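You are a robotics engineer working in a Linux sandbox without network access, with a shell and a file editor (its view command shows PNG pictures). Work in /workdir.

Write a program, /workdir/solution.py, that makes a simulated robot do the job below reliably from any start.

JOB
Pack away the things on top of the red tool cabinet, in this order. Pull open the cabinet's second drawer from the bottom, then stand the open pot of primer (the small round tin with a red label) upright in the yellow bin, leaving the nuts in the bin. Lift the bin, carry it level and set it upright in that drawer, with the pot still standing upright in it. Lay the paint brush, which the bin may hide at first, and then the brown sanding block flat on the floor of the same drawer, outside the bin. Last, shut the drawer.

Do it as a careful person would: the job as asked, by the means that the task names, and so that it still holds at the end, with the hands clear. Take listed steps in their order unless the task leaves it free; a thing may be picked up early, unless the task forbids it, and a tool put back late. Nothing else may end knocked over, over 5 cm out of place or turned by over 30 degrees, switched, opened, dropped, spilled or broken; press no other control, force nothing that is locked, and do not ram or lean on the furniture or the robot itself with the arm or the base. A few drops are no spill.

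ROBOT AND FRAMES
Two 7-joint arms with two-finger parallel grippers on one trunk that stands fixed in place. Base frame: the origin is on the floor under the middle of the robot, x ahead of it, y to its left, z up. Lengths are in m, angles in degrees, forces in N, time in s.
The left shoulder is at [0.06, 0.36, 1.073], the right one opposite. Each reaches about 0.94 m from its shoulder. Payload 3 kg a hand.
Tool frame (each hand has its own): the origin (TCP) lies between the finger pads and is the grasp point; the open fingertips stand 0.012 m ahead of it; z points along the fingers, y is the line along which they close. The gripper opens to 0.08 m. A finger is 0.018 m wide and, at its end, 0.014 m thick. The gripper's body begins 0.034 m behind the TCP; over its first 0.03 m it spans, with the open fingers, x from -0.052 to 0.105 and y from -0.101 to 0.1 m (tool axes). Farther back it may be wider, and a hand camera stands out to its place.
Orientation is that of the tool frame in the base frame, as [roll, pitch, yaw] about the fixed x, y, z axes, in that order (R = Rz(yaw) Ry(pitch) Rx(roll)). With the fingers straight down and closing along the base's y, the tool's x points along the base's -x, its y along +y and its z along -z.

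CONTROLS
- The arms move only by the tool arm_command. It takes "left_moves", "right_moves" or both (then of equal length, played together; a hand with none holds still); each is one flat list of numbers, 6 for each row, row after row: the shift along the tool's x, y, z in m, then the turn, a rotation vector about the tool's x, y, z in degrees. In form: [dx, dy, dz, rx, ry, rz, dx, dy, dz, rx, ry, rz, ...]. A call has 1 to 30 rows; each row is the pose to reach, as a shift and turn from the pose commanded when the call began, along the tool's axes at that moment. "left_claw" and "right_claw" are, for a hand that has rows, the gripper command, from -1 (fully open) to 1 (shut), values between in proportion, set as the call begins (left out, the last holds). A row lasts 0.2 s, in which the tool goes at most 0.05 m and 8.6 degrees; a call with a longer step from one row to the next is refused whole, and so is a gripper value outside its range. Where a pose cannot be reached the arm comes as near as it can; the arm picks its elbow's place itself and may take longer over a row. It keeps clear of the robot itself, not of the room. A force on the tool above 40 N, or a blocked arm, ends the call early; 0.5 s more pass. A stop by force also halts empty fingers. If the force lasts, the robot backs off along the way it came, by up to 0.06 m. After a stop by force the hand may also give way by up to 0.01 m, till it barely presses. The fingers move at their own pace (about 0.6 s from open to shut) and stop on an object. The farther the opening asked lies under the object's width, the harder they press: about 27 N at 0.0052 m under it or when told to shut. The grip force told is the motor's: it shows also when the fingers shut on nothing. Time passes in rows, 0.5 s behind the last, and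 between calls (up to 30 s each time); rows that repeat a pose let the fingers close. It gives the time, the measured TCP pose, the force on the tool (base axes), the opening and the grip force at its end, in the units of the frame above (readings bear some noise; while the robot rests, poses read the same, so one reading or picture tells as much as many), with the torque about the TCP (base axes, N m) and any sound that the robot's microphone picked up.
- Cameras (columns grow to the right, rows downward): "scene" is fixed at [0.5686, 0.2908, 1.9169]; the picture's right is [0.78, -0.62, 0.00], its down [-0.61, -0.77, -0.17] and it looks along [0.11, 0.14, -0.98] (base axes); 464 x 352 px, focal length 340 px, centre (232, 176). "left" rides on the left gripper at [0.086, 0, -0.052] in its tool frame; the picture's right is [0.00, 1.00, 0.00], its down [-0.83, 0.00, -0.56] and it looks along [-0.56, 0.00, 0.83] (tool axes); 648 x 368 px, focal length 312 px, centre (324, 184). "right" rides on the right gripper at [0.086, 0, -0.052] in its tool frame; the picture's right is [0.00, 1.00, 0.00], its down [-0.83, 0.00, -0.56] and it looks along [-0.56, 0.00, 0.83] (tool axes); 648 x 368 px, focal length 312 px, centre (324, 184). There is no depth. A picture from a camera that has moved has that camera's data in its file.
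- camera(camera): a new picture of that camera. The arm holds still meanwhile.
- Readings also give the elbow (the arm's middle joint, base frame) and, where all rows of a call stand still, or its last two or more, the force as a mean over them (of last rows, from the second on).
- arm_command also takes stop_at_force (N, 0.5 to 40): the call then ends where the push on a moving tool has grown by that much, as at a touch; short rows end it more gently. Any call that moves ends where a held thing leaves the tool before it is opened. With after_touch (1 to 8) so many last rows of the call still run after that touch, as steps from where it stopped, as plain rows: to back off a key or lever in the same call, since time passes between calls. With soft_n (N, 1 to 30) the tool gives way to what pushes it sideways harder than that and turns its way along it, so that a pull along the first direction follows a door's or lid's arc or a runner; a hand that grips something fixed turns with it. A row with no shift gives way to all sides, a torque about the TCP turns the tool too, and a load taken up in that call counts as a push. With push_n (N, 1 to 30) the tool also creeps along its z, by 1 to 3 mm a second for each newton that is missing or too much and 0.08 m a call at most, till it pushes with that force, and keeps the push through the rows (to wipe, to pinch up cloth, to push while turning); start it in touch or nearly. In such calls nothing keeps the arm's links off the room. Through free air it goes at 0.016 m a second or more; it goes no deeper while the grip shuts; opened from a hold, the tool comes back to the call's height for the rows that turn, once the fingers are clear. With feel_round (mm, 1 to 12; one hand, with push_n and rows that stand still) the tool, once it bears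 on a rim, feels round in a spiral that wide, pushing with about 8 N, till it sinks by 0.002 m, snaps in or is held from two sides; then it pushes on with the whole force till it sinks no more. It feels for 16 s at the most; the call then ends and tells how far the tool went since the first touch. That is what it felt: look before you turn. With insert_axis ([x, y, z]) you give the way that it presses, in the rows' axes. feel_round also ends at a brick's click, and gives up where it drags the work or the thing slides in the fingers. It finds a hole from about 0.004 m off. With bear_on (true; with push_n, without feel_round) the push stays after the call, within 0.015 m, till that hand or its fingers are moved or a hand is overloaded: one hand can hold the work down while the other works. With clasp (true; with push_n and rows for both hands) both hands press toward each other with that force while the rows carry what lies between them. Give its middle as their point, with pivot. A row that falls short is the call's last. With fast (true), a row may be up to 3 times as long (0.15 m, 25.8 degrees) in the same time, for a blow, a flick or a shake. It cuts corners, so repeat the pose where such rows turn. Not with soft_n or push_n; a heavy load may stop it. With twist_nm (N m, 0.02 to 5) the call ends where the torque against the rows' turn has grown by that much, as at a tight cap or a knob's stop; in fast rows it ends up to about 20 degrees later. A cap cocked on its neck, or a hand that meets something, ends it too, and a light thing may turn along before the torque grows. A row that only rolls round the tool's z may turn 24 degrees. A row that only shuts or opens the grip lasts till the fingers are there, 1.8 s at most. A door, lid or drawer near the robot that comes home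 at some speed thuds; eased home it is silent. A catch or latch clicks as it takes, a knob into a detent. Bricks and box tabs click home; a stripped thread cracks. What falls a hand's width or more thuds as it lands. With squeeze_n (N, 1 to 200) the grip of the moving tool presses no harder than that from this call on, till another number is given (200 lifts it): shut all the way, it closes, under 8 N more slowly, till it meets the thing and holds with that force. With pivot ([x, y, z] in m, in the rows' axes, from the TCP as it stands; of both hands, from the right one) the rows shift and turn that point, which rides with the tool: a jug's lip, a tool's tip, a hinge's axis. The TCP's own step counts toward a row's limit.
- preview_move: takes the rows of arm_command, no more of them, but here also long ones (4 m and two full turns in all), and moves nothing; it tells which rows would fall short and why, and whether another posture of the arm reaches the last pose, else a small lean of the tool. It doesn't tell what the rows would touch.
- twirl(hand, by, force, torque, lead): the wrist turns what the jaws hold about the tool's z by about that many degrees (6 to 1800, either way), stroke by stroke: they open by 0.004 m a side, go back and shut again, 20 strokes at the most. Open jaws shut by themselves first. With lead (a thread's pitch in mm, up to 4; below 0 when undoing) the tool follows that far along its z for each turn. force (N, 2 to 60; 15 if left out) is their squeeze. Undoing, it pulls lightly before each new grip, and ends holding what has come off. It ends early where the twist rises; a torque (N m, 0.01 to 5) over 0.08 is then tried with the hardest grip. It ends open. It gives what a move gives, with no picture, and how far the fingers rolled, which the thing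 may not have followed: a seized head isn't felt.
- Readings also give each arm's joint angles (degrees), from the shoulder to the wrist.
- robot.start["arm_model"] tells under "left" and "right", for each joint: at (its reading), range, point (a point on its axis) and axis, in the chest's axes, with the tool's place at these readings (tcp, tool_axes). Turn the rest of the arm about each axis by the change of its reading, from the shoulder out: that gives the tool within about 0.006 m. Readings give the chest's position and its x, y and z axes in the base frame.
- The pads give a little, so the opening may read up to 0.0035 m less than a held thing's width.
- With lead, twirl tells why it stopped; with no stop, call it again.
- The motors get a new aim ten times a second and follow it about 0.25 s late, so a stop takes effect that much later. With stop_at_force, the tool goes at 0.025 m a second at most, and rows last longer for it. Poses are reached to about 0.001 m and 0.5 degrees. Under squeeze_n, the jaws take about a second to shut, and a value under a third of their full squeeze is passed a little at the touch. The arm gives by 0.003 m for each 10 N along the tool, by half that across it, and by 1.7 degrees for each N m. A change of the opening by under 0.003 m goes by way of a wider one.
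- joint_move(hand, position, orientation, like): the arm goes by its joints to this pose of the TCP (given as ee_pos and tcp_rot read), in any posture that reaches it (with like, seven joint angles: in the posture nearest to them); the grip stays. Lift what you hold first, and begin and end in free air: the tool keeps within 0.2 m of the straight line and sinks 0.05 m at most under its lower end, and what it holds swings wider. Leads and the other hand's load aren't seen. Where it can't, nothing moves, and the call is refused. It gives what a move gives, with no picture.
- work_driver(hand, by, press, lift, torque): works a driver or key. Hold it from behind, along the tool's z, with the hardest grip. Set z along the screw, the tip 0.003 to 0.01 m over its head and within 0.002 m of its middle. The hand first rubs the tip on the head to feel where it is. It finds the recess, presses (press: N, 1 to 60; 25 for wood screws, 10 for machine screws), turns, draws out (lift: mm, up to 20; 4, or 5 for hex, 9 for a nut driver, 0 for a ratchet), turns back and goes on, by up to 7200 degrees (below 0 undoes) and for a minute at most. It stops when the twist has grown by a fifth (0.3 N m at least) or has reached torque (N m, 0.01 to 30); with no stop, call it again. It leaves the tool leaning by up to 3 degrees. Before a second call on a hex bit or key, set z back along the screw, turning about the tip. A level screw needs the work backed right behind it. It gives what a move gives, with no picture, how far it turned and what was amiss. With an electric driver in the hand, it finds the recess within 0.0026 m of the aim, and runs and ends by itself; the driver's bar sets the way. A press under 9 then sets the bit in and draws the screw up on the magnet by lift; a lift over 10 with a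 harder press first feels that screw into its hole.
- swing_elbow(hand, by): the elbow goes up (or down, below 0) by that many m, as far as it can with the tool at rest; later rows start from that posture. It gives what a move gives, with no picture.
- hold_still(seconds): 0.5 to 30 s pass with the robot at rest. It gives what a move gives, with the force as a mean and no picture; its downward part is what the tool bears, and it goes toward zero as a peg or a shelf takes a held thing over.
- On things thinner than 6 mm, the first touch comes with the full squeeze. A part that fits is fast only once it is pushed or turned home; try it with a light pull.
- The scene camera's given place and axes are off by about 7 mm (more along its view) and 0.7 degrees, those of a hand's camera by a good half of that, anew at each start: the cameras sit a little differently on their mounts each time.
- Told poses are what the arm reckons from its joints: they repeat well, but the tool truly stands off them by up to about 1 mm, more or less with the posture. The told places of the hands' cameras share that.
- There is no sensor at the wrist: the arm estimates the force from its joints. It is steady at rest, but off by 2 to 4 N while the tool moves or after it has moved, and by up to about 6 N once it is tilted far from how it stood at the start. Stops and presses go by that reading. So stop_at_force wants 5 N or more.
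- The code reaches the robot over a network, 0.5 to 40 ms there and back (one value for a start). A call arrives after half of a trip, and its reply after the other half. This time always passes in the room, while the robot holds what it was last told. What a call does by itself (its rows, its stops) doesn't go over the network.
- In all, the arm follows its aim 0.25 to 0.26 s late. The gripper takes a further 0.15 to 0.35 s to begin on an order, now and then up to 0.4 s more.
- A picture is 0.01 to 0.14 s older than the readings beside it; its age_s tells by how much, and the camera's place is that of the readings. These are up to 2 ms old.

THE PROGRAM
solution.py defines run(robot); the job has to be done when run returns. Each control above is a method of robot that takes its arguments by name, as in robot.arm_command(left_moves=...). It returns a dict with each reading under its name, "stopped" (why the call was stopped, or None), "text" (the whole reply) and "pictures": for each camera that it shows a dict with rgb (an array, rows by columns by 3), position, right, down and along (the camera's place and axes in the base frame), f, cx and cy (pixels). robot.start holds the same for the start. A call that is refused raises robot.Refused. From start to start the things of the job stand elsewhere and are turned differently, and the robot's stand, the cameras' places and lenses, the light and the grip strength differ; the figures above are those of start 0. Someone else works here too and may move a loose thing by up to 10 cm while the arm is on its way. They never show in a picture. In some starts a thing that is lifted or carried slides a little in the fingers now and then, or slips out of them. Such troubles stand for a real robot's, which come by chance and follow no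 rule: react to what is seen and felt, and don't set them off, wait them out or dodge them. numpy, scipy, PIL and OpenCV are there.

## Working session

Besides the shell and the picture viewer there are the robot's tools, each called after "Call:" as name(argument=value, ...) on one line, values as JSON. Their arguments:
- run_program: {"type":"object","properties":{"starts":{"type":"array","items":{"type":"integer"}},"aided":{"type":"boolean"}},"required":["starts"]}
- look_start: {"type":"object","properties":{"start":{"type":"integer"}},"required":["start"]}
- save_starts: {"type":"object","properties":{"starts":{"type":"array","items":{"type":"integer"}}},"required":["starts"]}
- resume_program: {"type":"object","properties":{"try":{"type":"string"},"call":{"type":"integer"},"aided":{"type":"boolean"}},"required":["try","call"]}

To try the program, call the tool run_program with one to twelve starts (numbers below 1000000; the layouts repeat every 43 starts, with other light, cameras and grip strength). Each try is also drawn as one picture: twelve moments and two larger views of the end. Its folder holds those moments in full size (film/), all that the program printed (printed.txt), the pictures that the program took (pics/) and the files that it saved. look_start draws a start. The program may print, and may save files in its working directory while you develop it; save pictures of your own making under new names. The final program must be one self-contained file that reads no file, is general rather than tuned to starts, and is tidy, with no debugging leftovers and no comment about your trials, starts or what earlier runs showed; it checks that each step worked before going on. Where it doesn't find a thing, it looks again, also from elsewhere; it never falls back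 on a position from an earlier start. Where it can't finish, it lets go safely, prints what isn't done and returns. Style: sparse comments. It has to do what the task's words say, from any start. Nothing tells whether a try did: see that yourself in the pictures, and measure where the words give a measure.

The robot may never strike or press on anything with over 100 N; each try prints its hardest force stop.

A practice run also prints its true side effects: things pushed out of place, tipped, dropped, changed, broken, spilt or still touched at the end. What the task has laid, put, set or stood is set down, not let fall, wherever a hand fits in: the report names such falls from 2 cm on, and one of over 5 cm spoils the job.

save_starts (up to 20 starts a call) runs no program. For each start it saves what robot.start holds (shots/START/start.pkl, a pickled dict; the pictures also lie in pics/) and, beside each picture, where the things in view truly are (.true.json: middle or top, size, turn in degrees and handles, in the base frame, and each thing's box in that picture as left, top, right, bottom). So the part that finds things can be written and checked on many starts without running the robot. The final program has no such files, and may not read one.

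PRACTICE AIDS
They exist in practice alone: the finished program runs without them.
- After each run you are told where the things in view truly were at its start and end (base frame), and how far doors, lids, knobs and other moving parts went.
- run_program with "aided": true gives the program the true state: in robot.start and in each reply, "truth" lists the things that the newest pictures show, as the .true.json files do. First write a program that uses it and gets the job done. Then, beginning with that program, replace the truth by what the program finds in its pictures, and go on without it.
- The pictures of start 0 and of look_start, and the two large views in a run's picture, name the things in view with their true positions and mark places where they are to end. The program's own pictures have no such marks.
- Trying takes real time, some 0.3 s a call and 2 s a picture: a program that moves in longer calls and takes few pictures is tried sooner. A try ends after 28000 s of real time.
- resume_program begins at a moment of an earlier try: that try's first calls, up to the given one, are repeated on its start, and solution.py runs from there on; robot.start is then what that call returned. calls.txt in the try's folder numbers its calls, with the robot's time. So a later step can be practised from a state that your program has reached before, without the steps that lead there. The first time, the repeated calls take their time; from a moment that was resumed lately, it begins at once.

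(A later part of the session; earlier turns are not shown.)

```bash
cd /workdir/dev; cat p6_job.py
```

```text
# ---------------------------------------------------------------- the job

Plan = namedtuple("Plan", "cost arm grasp place style path trail taken over")
Style = namedtuple("Style", "lift pull spin aside")
HOVER, LOWERING = 0.09, 0.03


class Planner:
    """Plans moves from what is known of the room."""

    def __init__(self, arms, things):
        self.arms, self.things = arms, things
        self.pot, self.bin, self.brush, self.block = things
        self.cabinet, self.out = None, 0.0

    def other(self, arm):
        return self.arms[1 - self.arms.index(arm)]

    def place_of(self, thing):
        if thing.pose is None:
            return None
        if thing is self.pot and self.bin.pose is not None:
            local = apply(inv(self.bin.pose), thing.pose[:3, 3])
            if (np.abs(local) < (*self.bin.half, .03)).all():
                return "bin"
        return "drawer" if thing.pose[2, 3] < MAT - .1 else "top"

    def boxes(self, without=None, grow=0.0, out=None):
        boxes = furniture(self.cabinet, self.out if out is None else out)
        for thing in self.things:
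            rides = thing is self.pot and without is self.bin and self.place_of(thing) == "bin"
            if thing.pose is not None and thing is not without and not rides:
                boxes += thing.boxes(grow if self.place_of(thing) == "top" else 0.0)
        return boxes

    def space(self, arm, boxes, riding=HAND_BALLS):
        other = self.other(arm)
        return Space(arm.kin, boxes, other.body(other.parked), riding)

    def tool_gaps(self, poses, boxes, riding):
        """Clearance of the hand, and of fingers and load, which may touch what things stand on."""
        return np.minimum(clearance(poses, np.vstack([HAND_BALLS, HAND_EDGES]), boxes + STAND),
                          clearance(poses, riding, boxes[2:] + STAND))

    def best_stroke(self, strokes, boxes, enough=8):
        """Of (price, arm, path, note), the best that an arm can run without steering: arm, path, posture, note."""
        found = []
        for price, arm, path, note in sorted(strokes, key=lambda s: s[0]):
            space = self.space(arm, boxes)
            if len(space.postures(path[-1], 24)):
                result = space.follow(space.postures(path[0], 36), path)
                if result:
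                    found.append((price + result[0], arm, path, result[1][0], note))
                    if len(found) == enough:
                        break
        return min(found, key=lambda f: f[0])[1:] if found else None

    def across_drawer(self):
        """Arms with places across the drawer's width, priced by how well they lie for the arm."""
        for arm, y in itertools.product(self.arms, (-.2, -.1, 0, .1, .2)):
            aside = abs(y - apply(inv(self.cabinet), arm.kin.shoulder)[1])
            yield abs(aside - .25) / 4 + abs(y) / 5, arm, y

    def handle_stroke(self, out):
        strokes = []
        for (price, arm, y), yaw, roll in itertools.product(self.across_drawer(), (0, -28, 28), (90, -90)):
            G = self.cabinet @ flat(-self.out, y, HANDLE, yaw) @ turn("y", 98) @ turn("z", roll + 180)
            end = shift(*self.cabinet[:3, 0] * (self.out - out)) @ G
            strokes.append((price + abs(yaw) / 400, arm, through([G @ shift(z=-.04), G, end @ shift(z=-.025)]), G))
        return self.best_stroke(strokes, self.boxes(), 16)

    def hook_stroke(self, out):
        """Shut fingers dip in behind the drawer's front and draw it on."""
        strokes, start = [], DRAWER_FRONT + .026 - self.out
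        for (price, arm, y), first, last, spin in itertools.product(
                self.across_drawer(), (-10, -22), (0, 15, 30), (0, 180)):
            keys = [self.cabinet @ pointing(x, y, z, 0, tilt) @ turn("z", spin) for x, z, tilt in (
                (start, .595, first), (start, .547, first), (DRAWER_FRONT + .009 + last / 7000 - out, .547, last))]
            keys.append(shift(*self.cabinet[:3, 0] * .03 + .045 * UP) @ keys[-1])
            strokes.append((price + (last - first) / 400, arm, through(keys), keys))
        return self.best_stroke(strokes, self.boxes(), 12)

    def wall_stroke(self, out):
        """The fingers pinch a side wall of the drawer and run it in to `out`."""
        strokes, way, boxes = [], self.out - out, self.boxes()
        for side, x, tilt, spin in itertools.product((-1, 1), (-.055, -.08, -.11), (-20, -10, 0, 12, 25), (0, 180)):
            G = self.cabinet @ pointing(x - way, side * WALL, WALL_TOP - .008, 0, tilt) @ turn("z", spin)
            if self.tool_gaps([G, G @ shift(z=-.03), G @ shift(z=-.06)], boxes, finger_balls(.034)).min() > .004:
                end = shift(*self.cabinet[:3, 0] * way) @ G
                path = through([G @ shift(z=-.06), G, end, shift(z=.04) @ end])
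                strokes += [(abs(tilt) / 200 + np.linalg.norm(G[:2, 3] - arm.kin.shoulder[:2]) / 8, arm, path, G)
                            for arm in self.arms]
        return self.best_stroke(strokes, furniture(self.cabinet, 0)[:8] + boxes[12:], 16)

    def shut_stroke(self):
        """Shut fingertips push the handle home, leaning further back as it goes in."""
        strokes = []
        for (price, arm, y), first, (last, spin) in itertools.product(
                self.across_drawer(), (-48, -25, -5), ((-48, 0), (-72, 180))):
            keys = [self.cabinet @ pointing(x, y, z, 0, tilt) @ shift(.009, 0, -.012) @ turn("z", spin)
                    for x, z, tilt in ((-self.out - .028, .541, first if self.out > .08 else last),
                                       (-min(self.out, .025) - .004, HANDLE, last), (-.002, HANDLE, last))]
            if self.tool_gaps(keys[0], self.boxes(), finger_balls(0))[0] > .005:
                strokes.append((price + (first - last) / 400, arm, through(keys), keys))
        return self.best_stroke(strokes, furniture(self.cabinet, 0), 12)

    def drag_stroke(self, thing):
        """A fingertip presses on a thing that lies too far off for a grasp and draws it nearer."""
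        strokes, boxes, outline = [], self.boxes(without=thing), thing.balls()
        for arm, point, veer, tilt, length in itertools.product(
                self.arms, thing.press_points, (0, -25, 25, -50, 50), (20, 35, 45, 52), (.16, .1, .05)):
            p = apply(thing.pose, point)
            outward = p - arm.kin.shoulder
            heading = np.degrees(np.arctan2(outward[1], outward[0]))
            way = -length * turn("z", heading + veer)[:3, 0]
            slid = [shift(*way * k) @ thing.pose for k in (.2, .4, .6, .8, 1)]
            gaps = clearance([thing.pose] + slid, outline, boxes[2:])
            reach = np.linalg.norm((outward + way)[:2])
            if gaps[1:].min() < min(gaps[0], .015) or gaps[-1] < .015 or not self.on_mat(slid[-1], outline):
                continue
            keys = [pointing(*q, heading + 180, t) @ shift(.009, 0, -.012) for q, t in (
                (p + .05 * UP + .1 * way + turn("z", heading)[:3, 0] * -tilt / 1500, tilt), (p + .012 * UP, tilt),
                (p, tilt), (p + way, max(10, tilt - 220 * length)))]
            price = 4 * max(reach - .68, 0) + tilt / 100 + abs(veer) / 200 + 3 * abs(point[0]) + strain(gaps[-1], .05)
            if reach < .9 and self.tool_gaps(keys, boxes, finger_balls(0)).min() > .002:
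                strokes.append((price, arm, through(keys), keys))
        return self.best_stroke(strokes, boxes, 5)

    def on_mat(self, T, outline):
        corners = apply(inv(self.cabinet) @ T, outline[:, :3])
        return (np.abs(corners[:, :2] - (.26, 0)) < (.205, .315)).all()

    def places_in_bin(self):
        return [(0.0, self.bin.pose @ flat(0, 0, .012, yaw)) for yaw in range(0, 360, 15)]

    def places_in_drawer(self, thing):
        """Priced so that the bin takes the far end and each thing leaves room for the next."""
        front = DRAWER_FRONT - self.out
        later = [t for t in (self.brush, self.block) if self.place_of(t) == "top"]
        shoulders = [apply(inv(self.cabinet), self.nearest_arm(t.pose).kin.shoulder)[1] for t in later]
        far_end = -np.sign(np.mean(shoulders)) if later else 1.0
        places = []
        for x, y, yaw in itertools.product(front / 2 + np.arange(-.06, .061, .03) - .002, np.arange(-.21, .211, .02),
                                           range(0, 360, 90 if thing is self.bin else 30)):
            T = self.cabinet @ flat(x, y, DRAWER_FLOOR, yaw)
            if thing is self.bin:
                price = 4 * (.21 - far_end * y)
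            else:
                price = abs(np.sin(np.radians(2 * yaw))) / 8
            places.append((price + abs(x - front / 2), T))
        places = self.free_places(thing, places)
        if thing is self.brush and self.block in later:
            spots = np.array([T for _, T in self.free_places(self.block, self.places_in_drawer(self.block))])
            hands = spots @ pointing(0, 0, .017, 0, 0)
            hands = hands[self.tool_gaps(hands, self.boxes(), finger_balls(.08)) > .012]
            outline = np.vstack([finger_balls(.08), moved(pointing(0, 0, .017, 0, 0), self.block.balls())])
            x, y = thing.half
            places = [(price + 2 * strain((clearance(hands, outline, [block(T, (-x, -y, 0), (x, y, .1))]) > .02).mean()
                                          if len(hands) else 0, .4), T) for price, T in places]
        return places

    def places_on_top(self, thing, arm):
        """Other free places on the mat, priced by their distance from the arm that is to take the thing on."""
        places, outline = [], thing.balls()
        for x, y, spin in itertools.product(np.arange(.11, .42, .03), np.arange(-.27, .271, .03), range(-90, 91, 15)):
            T = flat(*apply(self.cabinet, (x, y, MAT)), yaw_of(thing.pose) + spin)
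            reach = np.linalg.norm((T[:3, 3] - arm.kin.shoulder)[:2])
            way = np.linalg.norm(T[:3, 3] - thing.pose[:3, 3])
            if self.on_mat(T, outline) and (way > .035 or thing is self.bin and abs(spin) > 20):
                places.append((8 * max(reach - .66, 0) + way, T))
        return self.free_places(thing, places, ample=.05)

    def free_places(self, thing, places, ample=.025):
        gaps = clearance([T for _, T in places], thing.balls(), self.boxes(without=thing)[2:])
        return [(price + strain(g, ample), T) for (price, T), g in zip(places, gaps) if g > .01]

    def nearest_arm(self, T):
        return min(self.arms, key=lambda arm: np.linalg.norm(T[:3, 3] - arm.kin.shoulder))

    def carry_way(self, arm, A, B, style):
        """Upright poses of a thing from A to just over B."""
        a, b, yaw = A[:3, 3], B[:3, 3], yaw_of(A)
        end = yaw + wrap(yaw_of(B) - yaw) + style.spin
        inward = unit((arm.kin.shoulder - a) * (1, 1, 0))
        height = max(MAT + style.lift, a[2])
        keys = [(*a, yaw)]
        if a[2] < height:
            keys += [(*a[:2], min(a[2] + .02, height), yaw), (*(a + style.pull * inward)[:2], height, yaw)]
        if b[2] < MAT - .1:
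            y = apply(inv(self.cabinet), b)[1] + style.aside
            if a[2] > MAT - .1:
                keys.append((*apply(self.cabinet, (-.165, y, height)), (yaw + 2 * end) / 3))
            else:
                keys = keys[:1]
            keys.append((*b[:2], min(.58, a[2]), end))
        else:
            keys.append((*b[:2], height, end))
        return level_way(keys), level_way([keys[-1], (*b[:2], b[2] + LOWERING, end)])[1:]

    def trace(self, thing, arm, grasp, place, style, start=None, held=False):
        """The whole course of one way to move a thing, or None. It begins at the hover unless the thing is held."""
        boxes = self.boxes(without=thing)
        over, down = self.carry_way(arm, thing.pose, place, style)
        riding = np.vstack([finger_balls(grasp.width), moved(inv(grasp.T), thing.balls())])
        carried = [T @ grasp.T for T in over + down]
        gaps = self.tool_gaps(carried, boxes, riding)
        if (gaps < np.minimum(.007, gaps[0] - .001 + .004 * np.arange(len(gaps)))).any():
            return None
        roll = turn("x", thing.sag * np.sign(grasp.T[1, 3]))
        carried[1:] = [T @ pose(grasp.T[:3, 3], roll[:3, :3] @ grasp.T[:3, :3]) for T in (over + down)[1:]]
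        down_to = shift(z=-LOWERING) @ carried[-1]
        reach = [] if held else through([carried[0] @ shift(z=-HOVER), carried[0]])[:-1]
        path = reach + carried + through([down_to, down_to @ shift(z=-.06)])
        space = self.space(arm, boxes)
        if not all(len(arm.kin.postures(T, 30)) for T in path[::2]):
            return None
        starts = space.postures(path[0], 40) if start is None else arm.kin.settle(start[None], path[0], 8)[0]
        result = space.follow(starts, path, free=range(len(reach) + 2, len(reach) + len(carried)))
        if result is None:
            return None
        cost = result[0] + strain(gaps, .03).mean() + len(path) / 150
        return Plan(cost, arm, grasp, place, style, path, result[1], len(reach), len(reach) + len(over) - 1)

    def grips(self, thing):
        """The ways in which an arm can take a thing where it stands, as (price, arm, grasp)."""
        boxes, grasps, found = self.boxes(without=thing), thing.grasps(), []
        poses = thing.pose @ np.array([g.T for g in grasps])
        fingers = finger_balls(max(g.opening for g in grasps))
        gaps = np.min([self.tool_gaps(poses @ shift(z=-d), boxes, fingers) for d in (0, .03, .06)], 0)
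        for arm in self.arms:
            space = self.space(arm, boxes)
            for grasp, G, spare in zip(grasps, poses, gaps):
                if spare > .002:
                    room = space.best_room(G, G @ shift(z=-HOVER))
                    if room > 0:
                        found.append((grasp.price + strain(spare, .02) + strain(room, .04), arm, grasp))
        return found

    def styles(self, thing, place):
        into_bin = thing is self.pot and abs(place[2, 3] - MAT) > .005
        lifts = (.145,) if into_bin else (.035, .06, .145)
        asides = (0, -.15, .15) if place[2, 3] < MAT - .1 else (0,)
        change = wrap(yaw_of(place) - yaw_of(thing.pose))
        spins = (0, -360 * np.sign(change)) if abs(change) > 60 else (0,)
        return [Style(lift, pull, spin, aside) for pull, aside in itertools.product((.02, .1), asides)
                for spin in spins for lift in lifts]

    def plan_move(self, thing, places, grips, start=None, effort=70):
        """The best way found to take a thing to one of the priced places. With `start` it is held already."""
        if not places or not grips:
            return None
        boxes = self.boxes(without=thing)
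        spaces = {arm: self.space(arm, boxes) for arm in self.arms}
        spots = np.array([T for _, T in places])
        yaws = yaw_of(spots.transpose(1, 2, 0))
        gaps = np.array([self.tool_gaps(spots @ grasp.T, boxes, finger_balls(min(.08, grasp.width + .025)))
                         for _, _, grasp in grips])
        prices = np.add.outer([g[0] for g in grips], [p[0] for p in places])
        prices += strain(gaps, .02) + np.abs(wrap(yaws - yaw_of(thing.pose))) / 600
        queue, best = np.where(gaps > .005, prices, np.inf), None
        while effort > 0:
            g, p = np.unravel_index(np.argmin(queue), queue.shape)
            if queue[g, p] + .45 >= (best.cost if best else np.inf):
                break
            _, arm, grasp = grips[g]
            plan, styles = None, self.styles(thing, spots[p])
            over = shift(z=min(MAT + styles[0].lift - spots[p, 2, 3], .2)) @ spots[p]
            room = spaces[arm].best_room(spots[p] @ grasp.T, over @ grasp.T)
            if room > 0:
                plan = next(filter(None, (self.trace(thing, arm, grasp, spots[p], style, start, start is not None)
                                          for style in styles)), None)
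            effort -= .03 if room <= 0 else 5 if plan else 2
            if plan:
                plan = plan._replace(cost=prices[g, p] + plan.cost + strain(room, .03))
                best = plan if best is None or plan.cost < best.cost else best
            alike = np.exp(-np.linalg.norm(spots[:, :3, 3] - spots[p, :3, 3], axis=1) / .08
                           - np.abs(wrap(yaws - yaws[p])) / 30)
            queue[g] += alike * (.4 if room > 0 else .1)
            queue[g, p] = np.inf
        return best

    def can_fill(self, arm, bin_pose):
        """How freely the arm could lower the pot into a bin that stands there."""
        space = self.space(arm, furniture(self.cabinet, self.out))
        poses = [bin_pose @ pointing(.05, 0, .079, yaw, 10) for yaw in (90, -90)]
        return max(space.best_room(T, shift(z=.135) @ T) for T in poses)
```

```bash
cd /workdir/dev; cat p7_run.py aided.py dbg.py mk.sh
```

```text
class Job(Planner):
    """Does the steps in their order, and looks before and after each."""

    def __init__(self, robot):
        readings = dict(robot.start)
        super().__init__([Arm(robot, side, readings) for side in SIDES], [Pot(), Bin(), Brush(), Block()])
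        self.robot, self.readings = robot, readings

    def go(self, arm, goals):
        """Moves an empty hand to one of some postures, wide of the loose things where it can."""
        goals = np.atleast_2d(goals)
        for grow in (.1, .04, 0):
            space = Space(arm.kin, self.boxes(grow=grow), self.other(arm).body(), arm.riding())
            if grow == 0 or space.room(np.vstack([arm.q, goals])).min() > 0:
                way = space.route(arm.q, goals, 150 if grow else 1500)
                if way:
                    return arm.travel(way)
        raise Trouble(f"no free way for the {arm.side} arm")

    def choose_parking(self):
        """For each arm a folded posture that is out of the way and out of the scene camera's view."""
        eye = self.robot.start["pictures"]["scene"]["position"]
        watched = apply(self.cabinet, [(x, y, z) for y in np.linspace(-.33, .33, 7) for x, z in (
            (.03, MAT), (.25, MAT), (.47, MAT), (-.3, HANDLE), (-.15, DRAWER_FLOOR))])
        sight = np.linspace(watched, eye, 30)
        for arm in self.arms:
            q = np.array([(a, b, 0, c, 0, 180 - b - c, d) for a in range(-90, 31, 15)
                          for b, c in ((-45, 150), (-60, 155), (-70, 150)) for d in (-60, 0, 60)], float)
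            space = Space(arm.kin, furniture(self.cabinet, .375), np.zeros((0, 4)), arm.riding())
            centres, radii, _ = arm.kin.body(q, arm.riding())
            hidden = [(np.linalg.norm(sight[:, :, None] - c, axis=3) < radii).any((0, 2)).mean() for c in centres]
            inward = (np.sign(arm.kin.shoulder[1]) * centres[..., 1] - radii).min(1)
            forward = (apply(inv(self.cabinet), centres)[..., 0] + radii).max(1)
            cost = 8 * np.array(hidden) + 3 * strain(space.room(q)) + 3 * strain(inward, .2) + forward
            arm.parked = q[np.argmin(cost + np.abs(q - arm.q).sum(1) / 2000)]

    def park(self, *arms):
        for arm in sorted(arms or self.arms, key=lambda a: -a.T[0, 3]):
            if np.abs(arm.q - arm.parked).max() > 10:
                self.go(arm, arm.parked)

    def survey(self):
        self.park()
        self.eyes.survey()

    def begin(self, stroke, opening):
        if stroke is None:
            raise Trouble("no arm can make the stroke")
        arm, path, q, note = stroke
        self.park(self.other(arm))
        arm.grip(opening)
        self.go(arm, q)
        return arm, path, note

    def drawer_x(self, arm):
        return apply(inv(self.cabinet), arm.T[:3, 3])[0]

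    def run_drawer(self, stroke, out, opening, width, away):
        """Grips the handle or a side wall and runs the drawer to `out`."""
        arm, _, G = self.begin(stroke, opening)
        self.eyes.note(arm, self.pot, "drawer")
        if not arm.slide(G, stop_at_force=10):
            arm.grip(0)
            x = self.drawer_x(arm)
            self.eyes.note(arm, self.pot, "drawergrip")
            if width / 4 < arm.opening < width + .01:
                arm.slide(shift(*self.cabinet[:3, 0] * (self.out - out)) @ arm.T, step=.012)
                self.set_out(self.out + x - self.drawer_x(arm))
            arm.grip(opening)
        arm.slide(away(arm.T))

    def draw_out(self, stroke, out):
        arm, _, (_, dipped, end, _) = self.begin(stroke, 0)
        if not arm.slide(dipped, stop_at_force=8):
            arm.slide(end, step=.012, angle=2)
            self.set_out(max(self.out, out + self.cabinet[:3, 0] @ (end[:3, 3] - arm.T[:3, 3])))
        arm.slide(shift(*self.cabinet[:3, 0] * .03 + .045 * UP) @ arm.T)

    @staticmethod
    def first_stroke(plan, outs):
        return next(((stroke, out) for out in outs if (stroke := plan(out))), (None, 0))

    def open_drawer(self):
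        for _ in range(5):
            if self.out > .325:
                return
            if self.out < .11:
                self.run_drawer(*self.first_stroke(self.handle_stroke, (.16, .14, .12)), .06, .026,
                                lambda T: T @ shift(z=-.025))
            else:
                self.draw_out(*self.first_stroke(self.hook_stroke, (.365, .35, .335)))
            self.survey()
        raise Trouble("the drawer did not come open")

    def push_home(self, stroke):
        arm, _, (start, near, home) = self.begin(stroke, 0)
        self.eyes.note(arm, self.pot, "push")
        if not arm.slide(near, step=.01, angle=2):
            arm.slide(shift(*self.cabinet[:3, 0] * .012) @ home, step=.005, stop_at_force=18)
        self.set_out(max(0.0, self.cabinet[:3, 0] @ (home[:3, 3] - arm.T[:3, 3]) - .002))
        arm.slide(shift(*self.cabinet[:3, 0] * -.025) @ arm.T)

    def shut_drawer(self):
        for _ in range(7):
            stroke = self.shut_stroke() if self.out < .25 else None
            if stroke:
                self.push_home(stroke)
            else:
                outs = [out for out in (.17, .2, .23, .26, .29) if out < self.out - .02]
                self.run_drawer(*self.first_stroke(self.wall_stroke, outs), .034, .008, lambda T: shift(z=.04) @ T)
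            self.survey()
            if self.out < .006:
                return
        raise Trouble("the drawer did not shut")

    def set_out(self, out):
        for thing in self.things:
            if thing.pose is not None and thing.pose[2, 3] < MAT - .1:
                thing.pose = shift(*self.cabinet[:3, 0] * (self.out - out)) @ thing.pose
        self.out = out

    def drag(self, thing):
        arm, _, keys = self.begin(self.drag_stroke(thing), 0)
        before = thing.pose
        if not self.eyes.inspect(arm, thing):
            return
        if gap(before, thing.pose)[0] < .025 and gap(before, thing.pose)[1] < 10:
            point = apply(inv(before), keys[2][:3, 3])
            above, touch, end = (shift(*apply(thing.pose, point) - keys[2][:3, 3]) @ T for T in keys[1:])
            if not arm.slide(above, stop_at_force=8) and arm.slide(shift(z=-.008) @ touch, .004, stop_at_force=5):
                arm.slide(shift(z=arm.T[2, 3] - touch[2, 3]) @ end, .008, 2, push_n=8,
                          insert_axis=(-arm.T[2, :3]).tolist())
            arm.slide(shift(z=.04) @ arm.T @ shift(z=-.02))

    def take(self, thing, plan, places):
        """Looks from the hover, grips the thing and lifts it. Gives the plan as it now stands, or None."""
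        arm = plan.arm
        self.park(self.other(arm))
        arm.grip(.08)
        self.go(arm, plan.trail[0])
        for _ in range(3):
            before = thing.pose
            if not self.eyes.inspect(arm, thing) or gap(before, thing.pose)[0] > .03 or gap(before, thing.pose)[1] > 15:
                return None
            plan = self.trace(thing, arm, plan.grasp, plan.place, plan.style, arm.q)
            if plan is None:
                return None
            if gap(before, thing.pose)[0] < .01:
                break
            arm.slide(plan.path[0])
        if plan.grasp.opening < .08:
            arm.grip(plan.grasp.opening)
        G = plan.path[plan.taken]
        arm.slide(G @ shift(z=-.04))
        blocked = arm.slide(G, stop_at_force=8)
        if not blocked:
            arm.grip(0)
            if self.holds(arm, plan.grasp):
                self.eyes.note(arm, thing, "gripped")
                lifted = plan.path[plan.taken + 1]
                if not arm.slide(lifted, step=.005, angle=1.5) and self.holds(arm, plan.grasp):
                    self.eyes.note(arm, thing, "lifted")
                    return plan
        self.let_go(arm, plan.grasp)
        return None

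    @staticmethod
    def holds(arm, grasp):
        return max(.0008, grasp.width - .008) < arm.opening < grasp.width + .008

    def let_go(self, arm, grasp):
        arm.grip(min(.08, grasp.width + .025))
        arm.slide(arm.T @ shift(z=-.06))

    def deliver(self, thing, plan):
        """Carries a held thing to its place and sets it down there."""
        arm, grasp = plan.arm, plan.grasp
        space = self.space(arm, self.boxes(without=thing))
        start, low = plan.taken + 2, len(plan.path) - 3
        stopped = arm.carry(space, plan.path[start:plan.over + 1], plan.trail[start:plan.over + 1])
        if not stopped:
            self.eyes.note(arm, thing, "over")
            stopped = arm.carry(space, plan.path[plan.over + 1:low], plan.trail[plan.over + 1:low])
        if not stopped:
            self.eyes.note(arm, thing, "low")
            arm.slide(shift(z=-.012) @ plan.path[low], step=.005, stop_at_force=5 + .9 * thing.weight)
            self.eyes.note(arm, thing, "down")
            if thing is self.bin and self.place_of(self.pot) == "bin":
                self.pot.pose = plan.place @ inv(thing.pose) @ self.pot.pose
            thing.pose = plan.place
        self.let_go(arm, grasp)
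        self.eyes.note(arm, thing, "left")

    def next_move(self, thing, goal):
        """The thing to move next and its places: the goal if that can be reached, else somewhere handier."""
        if goal == "bin":
            thing.pose = flat(*thing.pose[:3, 3], yaw_of(self.bin.pose))
            takers = [arm for arm in self.arms if self.can_fill(arm, self.bin.pose) > .005]
            if not takers:
                arm = self.nearest_arm(self.bin.pose)
                places = sorted(self.places_on_top(self.bin, arm), key=lambda p: p[0])[:300]
                yield self.bin, [(price + strain(room, .08), T) for price, T in places
                                 if (room := self.can_fill(arm, T)) > .02]
            else:
                yield thing, self.places_in_bin()
            yield thing, self.places_on_top(thing, (takers or [self.nearest_arm(self.bin.pose)])[0])
        else:
            yield thing, self.places_in_drawer(thing)
            if not thing.press_points:
                yield thing, self.places_on_top(thing, self.nearest_arm(thing.pose))

    def bring(self, thing, goal):
        """Moves a thing to the bin or the drawer, first nearer if it is out of easy reach."""
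        for _ in range(8):
            if self.place_of(thing) == goal:
                return
            if thing.pose is None:
                raise Trouble(f"the {thing.name} was not found")
            for moving, places in self.next_move(thing, goal):
                plan = self.plan_move(moving, places, self.grips(moving))
                if plan:
                    NOTE(self, moving, plan)
                    plan = self.take(moving, plan, places)
                    if plan:
                        self.deliver(moving, plan)
                    break
            else:
                if not thing.press_points:
                    raise Trouble(f"no arm can move the {thing.name}")
                self.drag(thing)
            self.survey()
        raise Trouble(f"the {thing.name} did not get into the {goal}")

    def work(self):
        self.eyes.find_cabinet()
        self.choose_parking()
        self.survey()
        self.open_drawer()
        self.bring(self.pot, "bin")
        for thing in (self.bin, self.brush, self.block):
            self.bring(thing, "drawer")
        self.shut_drawer()


def run(robot):
    Job(robot).work()


NAMES={'pot':'primer pot','bin':'nut bin','brush':'paint brush','sanding block':'sanding block'}
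def NOTE(job,thing,plan):
    g=plan.grasp.T; P=inv(job.cabinet)@plan.place
    print('PLAN',thing.name,plan.arm.side,'cost %.2f'%plan.cost,'grasp',g[:3,3].round(3),'tilt %.0f'%np.degrees(np.arcsin(g[2,0])),'place',P[:3,3].round(3),'%.0f'%yaw_of(P),tuple(float(v) for v in plan.style),len(plan.path),'cpu %.0f'%_tm.process_time())
class Eyes:
    def __init__(s,job):
        s.job=job; s.T={}; s.upd(job.robot.start); s.n=0
    def upd(s,rep):
        tr=rep.get('truth',[]); s.seen=set()
        for t in tr:
            if 'top' not in t: s.T[t['name']]=t; s.seen.add(t['name'])
    def tpose(s,th):
        t=s.T[NAMES[th.name]]
        return flat(*t['centre'][:2],t['centre'][2]-th.height/2,t['yaw']-90*(th.name=='bin'))
    def shoot(s,c,tag):
        j=s.job; rep=j.robot.camera(camera=c); _N[0]+=1; j.readings.update(rep); s.upd(rep); s.n+=1
        if 'pictures' in rep and rep['pictures']:
            d=dict(pic=rep['pictures'][c],cam=c,tag=tag,truth=dict(s.T),seen=s.seen,rd={k:v for k,v in rep.items() if k not in('pictures','truth')},cab=j.cabinet,belief={t.name:t.pose for t in j.things},out=j.out)
            SAVE('d%03d_%s_%s'%(_N[0],c,tag.replace(' ','')),d)
    def find_cabinet(s):
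        t=s.T['fifth tool cabinet drawer']; ax=np.array(t['axis']); h=np.array(t['handles'][0])-ax*t['now']
        s.job.cabinet=flat(h[0],h[1],0,np.round(np.degrees(np.arctan2(-ax[1],-ax[0])))); s.job.out=t['now']
        for th in s.job.things:
            if NAMES[th.name] in s.T: th.pose=s.tpose(th)
    def survey(s):
        j=s.job; s.shoot('scene','survey'); out=s.T['fifth tool cabinet drawer']['now']
        print('SURVEY out %.3f true %.3f'%(j.out,out)); j.set_out(out)
        for th in j.things:
            if NAMES[th.name] in s.seen: s.take(th)
    def take(s,th):
        T=s.tpose(th)
        if th.name=='pot' and th.pose is not None: T=flat(*T[:3,3],yaw_of(th.pose))
        if th.pose is not None and (gap(T,th.pose)[0]>.004 or gap(T,th.pose)[1]>3): print('  MOVED',th.name,(T[:3,3]-th.pose[:3,3]).round(3),'%.0f'%gap(T,th.pose)[1],'tilt',s.T[NAMES[th.name]]['tilt'])
        th.pose=T
    def inspect(s,arm,th):
        s.shoot(arm.side,'hover_'+th.name)
        if NAMES[th.name] not in s.seen: print('NOT SEEN',th.name); return False
        s.take(th); return True
    def note(s,arm,th,tag):
        s.shoot(arm.side,tag+'_'+th.name); t=s.T[NAMES[th.name]]
        print('  NOTE',tag,th.name,t['centre'],t['yaw'],'tilt',t['tilt'],'in hand',apply(inv(arm.T),t['centre']).round(3),'pot tilt',s.T['primer pot']['tilt'])
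import pickle as _pk, time as _tm
_N=[0]
def DBG(arm,control,args,reply):
    if control=='refused': print('   REFUSED',arm.side,np.round(args,1),reply); return
    _N[0]+=1
    e=''
    if control=='joint_move': e='dq %.1f'%np.abs(arm.q-args['like']).max()
    else: e=' '.join(f'{k}={v if not k.endswith("moves") else len(v)//6}' for k,v in args.items()).replace(arm.side+'_','')
    print(f"  #{_N[0]} {reply['clock']} {arm.side[0]} {control[:5]} {e} p{arm.read('ee_pos').round(3).tolist()} F{arm.read('ft_force').tolist()} T{arm.read('ft_torque').tolist()} w{arm.opening} {arm.read('finger_force')} q{arm.q.round().astype(int).tolist()}",reply['stopped'] or '', *[l for l in reply['text'].split('\n') if 'sound' in l or 'heard' in l or 'microphone' in l])
def SAVE(name,p):
    _pk.dump(p,open(name+'.pkl','wb'))
cd /workdir/dev; cat p0_head.py p1_kin.py p2_plan.py p3_arm.py p4_things.py dbg.py aided.py p6_job.py p7_run.py > ../solution.py
```

```bash
cd /workdir; ls runs/017_start36 | head -100 | tr '\n' ' '; echo; grep -n '#1[23][0-9] \|#14[0-3] \|PLAN\|NOTE' runs/017_start36/printed.txt | cut -c1-230; cat dev/fake.py dev/util.py dev/pk.py dev/mont.py dev/why.py
```

```text
calls.txt d005_scene_survey.pkl d016_left_drawer_pot.pkl d019_left_drawergrip_pot.pkl d032_scene_survey.pkl d060_scene_survey.pkl d066_left_hover_pot.pkl d071_left_gripped_pot.pkl d073_left_lifted_pot.pkl d076_left_over_pot.pkl d078_left_low_pot.pkl d080_left_down_pot.pkl d083_left_left_pot.pkl d088_scene_survey.pkl d093_left_hover_bin.pkl d098_left_gripped_bin.pkl d100_left_lifted_bin.pkl d104_left_over_bin.pkl d106_left_low_bin.pkl d108_left_down_bin.pkl d111_left_left_bin.pkl d119_scene_survey.pkl d126_left_hover_brush.pkl d130_left_gripped_brush.pkl d132_left_lifted_brush.pkl d142_left_left_brush.pkl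 d147_scene_survey.pkl d154_left_hover_sandingblock.pkl d158_left_gripped_sandingblock.pkl d160_left_lifted_sandingblock.pkl d166_left_over_sandingblock.pkl d168_left_low_sandingblock.pkl d170_left_down_sandingblock.pkl d173_left_left_sandingblock.pkl d184_scene_survey.pkl d194_left_drawer_pot.pkl d197_left_drawergrip_pot.pkl d213_scene_survey.pkl d223_left_push_pot.pkl d241_scene_survey.pkl film film.png pics printed.txt solution.py 
16:  NOTE drawer pot [0.676, 0.001, 0.997] -18.0 tilt 0 in hand [ 0.34  -0.492  0.289] pot tilt 0
19:  NOTE drawergrip pot [0.676, 0.001, 0.997] -18.0 tilt 0 in hand [ 0.343 -0.492  0.249] pot tilt 0
61:PLAN pot left cost 0.70 grasp [0.025 0.043 0.067] tilt 10 place [0.152 0.    0.972] 45 (0.145, 0.02, 0.0, 0.0) 26 cpu 8
71:  NOTE gripped pot [0.676, 0.002, 0.998] -18.0 tilt 1 in hand [-0.006 -0.049  0.03 ] pot tilt 1
73:  NOTE lifted pot [0.675, 0.002, 1.014] -17.0 tilt 3 in hand [-0.006 -0.048  0.031] pot tilt 3
76:  NOTE over pot [0.711, 0.251, 1.141] -62.0 tilt 2 in hand [-0.006 -0.048  0.031] pot tilt 2
78:  NOTE low pot [0.709, 0.252, 1.037] -62.0 tilt 2 in hand [-0.005 -0.048  0.031] pot tilt 2
80:  NOTE down pot [0.709, 0.252, 1.01] -62.0 tilt 1 in hand [-0.006 -0.048  0.03 ] pot tilt 1
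83:  NOTE left pot [0.709, 0.252, 1.009] -62.0 tilt 0 in hand [-0.006 -0.048  0.09 ] pot tilt 0
89:PLAN bin left cost 0.63 grasp [0.    0.07  0.105] tilt -0 place [-0.165 -0.19   0.366] 0 (0.035, 0.02, 0.0, 0.0) 43 cpu 8
98:  NOTE gripped bin [0.714, 0.25, 1.022] -180.0 tilt 0 in hand [ 0.    -0.072  0.044] pot tilt 0
100:  NOTE lifted bin [0.708, 0.25, 1.031] 180.0 tilt 7 in hand [ 0.    -0.072  0.045] pot tilt 7
104:  NOTE over bin [0.391, 0.064, 0.631] 90.0 tilt 9 in hand [ 0.001 -0.07   0.048] pot tilt 9
106:  NOTE low bin [0.392, 0.062, 0.448] 90.0 tilt 9 in hand [ 0.    -0.07   0.048] pot tilt 9
108:  NOTE down bin [0.393, 0.057, 0.43] 90.0 tilt 1 in hand [ 0.001 -0.073  0.041] pot tilt 1
111:  NOTE left bin [0.393, 0.056, 0.429] 90.0 tilt 0 in hand [-0.    -0.076  0.096] pot tilt 0
121:PLAN brush left cost 2.26 grasp [0.035 0.    0.017] tilt 36 place [-0.225  0.09   0.366] 60 (0.035, 0.02, 0.0, 0.0) 49 cpu 14
122:  #120 185.4 l arm_c moves=4 claw=-1.0 p[0.243, 0.36, 1.2] F[-0.2, 0.4, 1.1] T[0.12, -0.1, -0.03] w0.0796 0.0 q[0, -70, 0, 150, 0, 100, 0] 
123:  #121 186.8 l joint dq 0.3 p[0.359, 0.33, 1.256] F[1.1, -0.5, 0.1] T[0.09, 0.21, -0.05] w0.0796 0.1 q[2, -48, -3, 134, 9, 91, 21] 
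124:  #122 188.3 l joint dq 0.7 p[0.499, 0.311, 1.276] F[-1.0, 0.1, -0.2] T[0.03, -0.09, -0.16] w0.0796 0.0 q[4, -25, -6, 117, 19, 82, 43] 
125:  #123 189.7 l joint dq 4.5 p[0.644, 0.297, 1.247] F[-1.1, -1.4, 0.6] T[0.16, 0.1, 0.14] w0.0796 0.0 q[3, -3, -5, 102, 29, 72, 64] 
126:  #124 191.2 l joint dq 1.1 p[0.775, 0.281, 1.168] F[-1.6, 0.0, -0.4] T[-0.01, -0.31, -0.13] w0.0796 0.0 q[9, 20, -11, 85, 37, 63, 86] 
127:  #125 192.6 l joint dq 1.2 p[0.872, 0.261, 1.05] F[0.4, 0.7, 1.1] T[0.11, 0.05, -0.19] w0.0796 0.2 q[12, 42, -14, 69, 46, 53, 108] 
128:  #127 194.0 l arm_c moves=3 p[0.89, 0.238, 1.009] F[-1.0, -0.3, 0.0] T[0.13, -0.19, 0.01] w0.0796 0.0 q[12, 49, -12, 63, 46, 51, 109] 
129:  #128 196.2 l arm_c moves=2 stop_at_force=8 p[0.904, 0.22, 0.977] F[-0.3, 0.8, 0.1] T[-0.02, -0.05, -0.04] w0.0796 0.1 q[12, 55, -12, 57, 46, 50, 111] 
130:  #129 198.1 l arm_c moves=4 claw=1.0 p[0.905, 0.22, 0.977] F[-0.8, 0.6, 0.7] T[0.01, -0.09, -0.21] w0.0504 29.3 q[12, 55, -12, 57, 46, 50, 111] 
131:  NOTE gripped brush [0.926, 0.192, 0.968] 128.0 tilt 0 in hand [0.023 0.    0.027] pot tilt 0
132:  #131 199.5 l arm_c moves=4 p[0.905, 0.22, 0.996] F[-1.0, 0.3, -0.3] T[-0.08, -0.13, -0.04] w0.0504 29.6 q[12, 54, -12, 56, 46, 52, 112] 
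133:  NOTE lifted brush [0.926, 0.192, 0.988] 128.0 tilt 0 in hand [0.023 0.    0.027] pot tilt 0
134:  #133 204.1 l arm_c moves=20 p[0.641, 0.303, 1.014] F[0.7, -0.7, -0.2] T[0.2, -0.01, -0.15] w0.0504 29.3 q[8, 8, -10, 121, 48, 53, 72] 
135:  #134 205.8 l arm_c moves=6 p[0.559, 0.327, 1.012] F[-0.6, 0.1, 0.2] T[0.3, -0.11, -0.11] w0.0504 28.9 q[6, -3, -12, 134, 44, 57, 64] 
136:  #135 207.2 l joint dq 0.3 p[0.532, 0.335, 1.012] F[-0.7, -0.3, -0.2] T[0.21, -0.15, 0.01] w0.0504 29.2 q[-13, -6, 5, 137, 44, 59, 60] 
137:  #136 211.3 l arm_c moves=18 p[0.384, 0.374, 0.894] F[-0.3, -0.3, 1.4] T[0.18, -0.14, -0.11] w0.0504 29.2 q[-14, -7, -2, 157, 37, 56, 32] 
138:  #137 212.5 l joint dq 15.7 p[0.381, 0.373, 0.864] F[-0.1, -1.0, 0.8] T[0.29, 0.09, -0.12] w0.0504 28.8 q[-14, -2, -1, 157, 40, 52, 27] 
139:  #138 213.8 l joint dq 1.1 p[0.378, 0.373, 0.834] F[-0.8, -0.1, -0.4] T[0.16, -0.11, -0.03] w0.0504 29.0 q[-33, 4, 18, 157, 41, 48, 24] 
140:  #139 216.7 l arm_c moves=16 p[0.361, 0.371, 0.684] F[-0.3, 0.1, 0.5] T[0.21, -0.12, -0.16] w0.0 20.3 q[-30, 35, 16, 148, 39, 28, 10] stopped in row 12 (left hand): the held thing left the tool; the commanded pose is now the 
141:  #140 218.6 l arm_c moves=4 claw=-0.8750000000000002 p[0.36, 0.371, 0.685] F[0.0, -0.1, 0.0] T[0.03, -0.01, -0.18] w0.0754 0.0 q[-30, 35, 16, 148, 39, 28, 10] 
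142:  #141 219.7 l arm_c moves=3 p[0.375, 0.403, 0.734] F[1.2, 0.6, 0.5] T[0.02, -0.1, -0.18] w0.0754 0.1 q[-30, 26, 12, 148, 34, 38, 14] 
143:  NOTE left brush [0.31, 0.355, 0.374] 71.0 tilt 179 in hand [-0.154  0.038  0.333] pot tilt 0
144:  #143 221.2 l joint dq 4.9 p[0.421, 0.396, 0.872] F[-0.3, 0.1, -0.1] T[0.13, 0.09, 0.0] w0.0754 0.1 q[-28, 2, 14, 149, 25, 53, 11] 
150:PLAN sanding block left cost 0.83 grasp [0.    0.    0.017] tilt -0 place [-0.105  0.15   0.366] 180 (0.035, 0.02, 0.0, 0.0) 45 cpu 17
160:  NOTE gripped sanding block [0.828, 0.47, 0.975] 160.0 tilt 0 in hand [-0.    -0.     0.002] pot tilt 0
162:  NOTE lifted sanding block [0.828, 0.47, 0.995] 160.0 tilt 0 in hand [-0.     0.     0.003] pot tilt 0
168:  NOTE over sanding block [0.453, 0.4, 0.595] 180.0 tilt 0 in hand [-0.     0.001  0.002] pot tilt 0
170:  NOTE low sanding block [0.453, 0.4, 0.411] 180.0 tilt 0 in hand [ 0.    -0.     0.002] pot tilt 0
172:  NOTE down sanding block [0.454, 0.4, 0.381] -180.0 tilt 0 in hand [-0.001 -0.001  0.002] pot tilt 0
175:  NOTE left sanding block [0.454, 0.4, 0.381] -180.0 tilt 0 in hand [-0.001 -0.     0.062] pot tilt 0
196:  NOTE drawer pot [0.395, 0.059, 0.415] -152.0 tilt 0 in hand [0.089 0.485 0.138] pot tilt 0
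199:  NOTE drawergrip pot [0.395, 0.059, 0.415] -152.0 tilt 0 in hand [0.085 0.49  0.077] pot tilt 0
225:  NOTE push pot [0.533, 0.059, 0.415] -152.0 tilt 0 in hand [-0.231 -0.091  0.158] pot tilt 0
import sys,time,io,contextlib,traceback,os
sys.path.insert(0,'/workdir/dev'); os.environ['OMP_NUM_THREADS']='1'; os.environ['OPENBLAS_NUM_THREADS']='1'
import numpy as np, util
src=''.join(open('/workdir/dev/'+f).read() for f in 'p0_head.py p1_kin.py p2_plan.py p3_arm.py p4_things.py dbg.py aided.py p6_job.py p7_run.py'.split())
open('/tmp/fk_%d.py'%os.getpid(),'w').write(src); exec(compile(src,'/tmp/fk_%d.py'%os.getpid(),'exec'))
class Fake:
    class Refused(Exception): pass
    def __init__(s,n,jolt=None):
        s.start=util.start(n); T=util.truth(n); s.kin={h:Kinematics(h,s.start) for h in SIDES}
        s.q={h:np.array(s.start[h+'_joint angles'],float) for h in SIDES}; s.w={h:.08 for h in SIDES}
        o,a=util.cab(n); s.C=flat(*o,0,a); s.out=0; s.things=[Pot(),Bin(),Brush(),Block()]; s.held={}; s.clock=0; s.calls=0; s.minroom=1; s.tt=T
        for th in s.things:
            t=T[NAMES[th.name]]; th.pose=flat(*t['centre'][:2],MAT,t['yaw']-90*(th.name=='bin'))
        s.start['truth']=s.truth(); s.jolt=jolt; s.rng=np.random.default_rng(n)
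    def truth(s):
        d=dict(s.tt['fifth tool cabinet drawer']); d['now']=s.out; d['handles']=[apply(s.C,(-s.out,0,.538))]; d['axis']=-s.C[:3,0]
        return [d]+[dict(name=NAMES[t.name],centre=(t.pose[:3,3]+UP*t.height/2).round(4).tolist(),yaw=round(yaw_of(t.pose)+90*(t.name=='bin'),1),tilt=0) for t in s.things]
    def reply(s,stopped=None):
        s.calls+=1; r=dict(clock=round(s.clock,1),stopped=stopped,text='',pictures={})
        for h in SIDES:
            T=s.kin[h].tool(s.q[h]); r.update({h+'_ee_pos':T[:3,3],h+'_tcp_rot':Rotation.from_matrix(T[:3,:3]).as_euler('xyz',degrees=True),h+'_joint angles':s.q[h],h+'_grip_width':round(s.w[h],4),h+'_ft_force':[0,0,0],h+'_ft_torque':[0,0,0],h+'_finger_force':0})
        return r
    def camera(s,camera): return dict(s.reply(),truth=s.truth())
    def hold_still(s,seconds): return s.reply()
    def inbin(s): return np.linalg.norm(s.things[0].pose[:3,3]-s.things[1].pose[:3,3])<.05
    def setout(s,out):
        for t in s.things:
            if t.pose[2,3]<.5: t.pose=shift(*s.C[:3,0]*(s.out-out))@t.pose
        s.out=out
    def put(s,h,q,drag=False):
        A=s.kin[h].tool(s.q[h]); s.q[h]=q; T=s.kin[h].tool(q); hd=s.held.get(h)
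        if hd=='handle': s.setout(s.out-(T[:3,3]-A[:3,3])@s.C[:3,0])
        elif hd:
            th,g=hd; new=T@inv(g)
            if th.name=='bin': new=flat(*(T[:3,3]-flat(0,0,0,yaw_of(new))[:3,:3]@g[:3,3]),yaw_of(new))
            if th.name=='bin' and s.inbin(): s.things[0].pose=new@inv(th.pose)@s.things[0].pose
            th.pose=new
        elif s.w[h]<.001:
            tips=apply(inv(s.C)@T,[(x,0,z) for x in(-.009,.009) for z in (.012,0,-.012,-.024)]); tips=tips[(tips[:,2]<.558)&(tips[:,2]>.5)]
            if len(tips):
                if tips[:,0].mean()>.02-s.out and s.out>.05: s.setout(max(s.out,.044-tips[:,0].min()))
                else:
                    s.setout(max(0,min(s.out,-.004-tips[:,0].max())))
                    if tips[:,0].max()>-.003: return 'touch'
            tip=apply(T,(-.009,0,.012))
            for th in s.things[2:]:
                l=apply(inv(th.pose),tip)
                if (np.abs(l[:2])<th.half).all() and l[2]<th.height+(.002 if drag else -.001):
                    if drag: th.pose=shift(*(tip-apply(A,(-.009,0,.012)))*(1,1,0))@th.pose
                    elif T[2,3]<A[2,3]: return 'touch'
        o='left' if h=='right' else 'right'; c,r,_=s.kin[o].body(s.q[o],HAND_BALLS)
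        bx=furniture(s.C,s.out)+[b for t in s.things if not(hd and hd!='handle' and (hd[0] is t or (hd[0].name=='bin' and t.name=='pot'))) for b in t.boxes()]
        room=Space(s.kin[h],bx,np.column_stack([c[0],r]),HAND_BALLS).room(q)[0]
        if room<min(-.004,s.minroom): print('TIGHT %.3f'%room,h,q.round(),T[:3,3].round(3))
        s.minroom=min(s.minroom,room)
        if hd and hd!='handle':
            z=hd[0].pose[2,3]; base=DRAWER_FLOOR if z<.6 else (MAT+.012*(hd[0].name=='pot' and s.inbin()))
            if -.02<z-base<0 and T[2,3]<A[2,3] and (z<.6 or apply(inv(s.C),hd[0].pose[:3,3])[0]>.03): return 'touch'
    def joint_move(s,hand,position,orientation,like):
        s.clock+=1.3
        for q in np.linspace(s.q[hand],like,5)[1:]: s.put(hand,q)
        return s.reply()
    def arm_command(s,**k):
        h='left' if 'left_moves' in k else 'right'; T0=s.kin[h].tool(s.q[h]); rows=np.reshape(k[h+'_moves'],(-1,6)); s.clock+=.5+.2*len(rows)
        if h+'_claw' in k:
            w=(1-k[h+'_claw'])*.04
            if w<.001 and s.w[h]>.001:
                if np.abs(apply(inv(s.C),T0[:3,3])[[0,2]]-(-s.out,HANDLE)).max()<.01: s.held[h]='handle'; w=.026
                if np.abs(np.abs(apply(inv(s.C),T0[:3,3])[1:])-(WALL,.494)).max()<.005: s.held[h]='handle'; w=.006
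                for th in s.things:
                    g=inv(th.pose)@T0
                    for G in th.grasps():
                        if (np.linalg.norm(G.T[:3,3]-g[:3,3])<.006 or th.name=='pot' and abs(np.hypot(*g[:2,3])-.05)+abs(g[2,3]-.067)<.005): s.held[h]=(th,g); w=G.width
            elif w>s.w[h] and h in s.held:
                hd=s.held.pop(h)
                if hd!='handle':
                    th=hd[0]; z=th.pose[2,3]; th.pose=flat(*th.pose[:2,3],DRAWER_FLOOR if z<.6 else (MAT+.012*(th.name=='pot' and s.inbin())),yaw_of(th.pose))
            s.w[h]=w
        prev=T0
        for r in rows:
            T=T0@pose(r[:3],Rotation.from_rotvec(r[3:],degrees=True).as_matrix()); d,a=gap(prev,T); prev=T
            if d>.05 or a>8.6: raise s.Refused('long row')
            q,ok=s.kin[h].settle(s.q[h][None],T,6)
            if not ok[0] or s.kin[h].slack(q[0])<0: print('SHORT',h,q[0].round(),ok); break
            if s.put(h,q[0],'push_n' in k) and 'stop_at_force' in k: return s.reply('touch')
        return s.reply()
def one(n,verbose=False):
    f=Fake(n); buf=io.StringIO(); t=time.process_time(); res='ok'
    with contextlib.redirect_stdout(buf):
        try: run(f)
        except Trouble as e: res='TROUBLE '+str(e)
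        except Exception: res='CRASH '+traceback.format_exc()
    txt=buf.getvalue(); open('/tmp/fake_%d.txt'%n,'w').write(txt)
    return f'{n}: {res} calls {f.calls} clock {f.clock:.0f} cpu {time.process_time()-t:.0f} room {f.minroom:.3f} plans {txt.count("PLAN")} drags {txt.count("push_n")} short {txt.count("SHORT")} outs {[l.split()[-1] for l in txt.splitlines() if l.startswith("SURVEY")][2:3]} end {f.out:.3f}'
if __name__=='__main__':
    from multiprocessing import Pool
    L=[int(a) for a in sys.argv[1:]] or range(43)
    with Pool(2) as p:
        for r in p.imap(one,L): print(r,flush=True)
import json,pickle,numpy as np,cv2
def truth(s,d='shots'):
    T={}
    for c in ['left','right','scene']:
        for t in json.load(open(f'/workdir/{d}/{s}/pics/000_{c}.true.json'))['things']:
            if 'top' in t: T['binfloor']=t
            else: T[t['name']]=t
    return T
def start(s): return pickle.load(open(f'/workdir/shots/{s}/start.pkl','rb'))
def cab(s):
    t=truth(s)['fifth tool cabinet drawer']; a=np.round(np.degrees(np.arctan2(-t['axis'][1],-t['axis'][0])))
    return np.array(t['handles'][0][:2]),a
def tobase(s,P):
    o,a=cab(s); c,sn=np.cos(np.radians(a)),np.sin(np.radians(a)); P=np.asarray(P,float)
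    return np.stack([o[0]+c*P[...,0]-sn*P[...,1],o[1]+sn*P[...,0]+c*P[...,1],P[...,2]],-1)
def proj(p,P):
    d=np.asarray(P,float)-p['position']; z=d@p['along']
    z=np.where(z>0.01,z,np.nan)
    return np.stack([p['cx']+p['f']*(d@p['right'])/z,p['cy']+p['f']*(d@p['down'])/z],-1)
def ray(p,u,v):
    return np.array(p['along'])+np.array(p['right'])*(u-p['cx'])/p['f']+np.array(p['down'])*(v-p['cy'])/p['f']
def hit(p,u,v,z,ax=2):
    r=ray(p,u,v); return p['position']+r*(z-p['position'][ax])/r[ax]
def tri(obs):
    A=np.zeros((3,3)); b=np.zeros(3)
    for p,u,v in obs:
        r=ray(p,u,v); r/=np.linalg.norm(r); M=np.eye(3)-np.outer(r,r); A+=M; b+=M@p['position']
    return np.linalg.solve(A,b)
def loadpic(f):
    if f.endswith('.pkl'): return pickle.load(open(f,'rb'))
    p={k:(np.array(v) if isinstance(v,list) else v) for k,v in json.load(open(f[:-4]+'.json')).items()}; p['rgb']=cv2.imread(f)[:,:,::-1].copy(); return p
import sys,pickle,cv2,numpy as np
out,cols,scale=sys.argv[1],int(sys.argv[2]),float(sys.argv[3]); ims=[]
for f in sys.argv[4:]:
    im=cv2.resize(pickle.load(open(f,'rb'))['pic']['rgb'][:,:,::-1],None,fx=scale,fy=scale,interpolation=cv2.INTER_AREA if scale<1 else cv2.INTER_CUBIC)
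    cv2.putText(im,f.replace('runs/','').replace('start','')[:-4],(3,12),0,0.4,(0,255,0),1); ims.append(im)
h=max(i.shape[0] for i in ims); w=max(i.shape[1] for i in ims)
W=np.zeros((h*((len(ims)+cols-1)//cols),w*cols,3),np.uint8)
for k,i in enumerate(ims): W[k//cols*h:k//cols*h+i.shape[0],k%cols*w:k%cols*w+i.shape[1]]=i
cv2.imwrite(out,W)
import sys,cv2,numpy as np
out,cols,scale=sys.argv[1],int(sys.argv[2]),float(sys.argv[3])
ims=[]
for f in sys.argv[4:]:
    im=cv2.resize(cv2.imread(f),None,fx=scale,fy=scale,interpolation=cv2.INTER_AREA if scale<1 else cv2.INTER_CUBIC)
    cv2.putText(im,'/'.join(f.split('/')[-3:]).replace('runs/','').replace('/pics','')[:-4],(3,12),0,0.4,(0,255,0),1); ims.append(im)
h=max(i.shape[0] for i in ims); w=max(i.shape[1] for i in ims)
W=np.zeros((h*((len(ims)+cols-1)//cols),w*cols,3),np.uint8)
for k,i in enumerate(ims): W[k//cols*h:k//cols*h+i.shape[0],k%cols*w:k%cols*w+i.shape[1]]=i
cv2.imwrite(out,W)
from fake import *
def why(space,q):
    c,r,link=space.kin.body(q,space.riding); r=r+np.where(link<6,.012,np.where(link==6,.005,0)); out=[]
    for i,(b,f) in enumerate([(b,0) for b in space.boxes]+[(b,2) for b in STAND]):
        d=np.where(link>=f,distance(c[0],b)-r,9); out.append((round(float(d.min()),3),'box%d'%i if i<len(space.boxes) else 'stand%d'%(i-len(space.boxes)),'link%d'%link[d.argmin()]))
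    out.append((round(float((space.kin.slack(q)-3)/200),3),'limit',int(np.argmin(np.minimum(q-space.kin.low,space.kin.high-q)))+1)); out.append((round(float(q[3]-31)/200,3),'elbow',0))
    return round(float(space.room(q)[0]),3),sorted(out)[:2]
def job(n,out=.365):
    f=Fake(n); f.out=out; f.start['truth']=f.truth(); j=Job(f); j.eyes.find_cabinet(); j.choose_parking(); return f,j
```

```bash
cd /workdir; sed -n 135,145p runs/017_start36/calls.txt | cut -c1-200; grep '#139' runs/017_start36/printed.txt; ls runs/017_start36/film; R=runs/017_start36; python dev/pk.py dev/v.png 2 1 $R/d126*.pkl $R/d130*.pkl $R/d132*.pkl $R/d142*.pkl $R/d100*.pkl $R/d104*.pkl
```

```text
135 207.2 s joint_move
136 211.3 s arm_command
137 212.5 s joint_move
138 213.8 s joint_move
139 216.7 s arm_command
140 218.6 s arm_command
141 219.7 s arm_command
142 219.8 s camera
143 221.2 s joint_move
144 222.6 s joint_move
145 224.0 s joint_move
  #139 216.7 l arm_c moves=16 p[0.361, 0.371, 0.684] F[-0.3, 0.1, 0.5] T[0.21, -0.12, -0.16] w0.0 20.3 q[-30, 35, 16, 148, 39, 28, 10] stopped in row 12 (left hand): the held thing left the tool; the commanded pose is now the measured one heard: thud
00_0s.png
01_18s.png
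02_43s.png
03_66s.png
04_88s.png
05_105s.png
06_138s.png
07_174s.png
08_211s.png
09_254s.png
10_319s.png
11_359s.png
```

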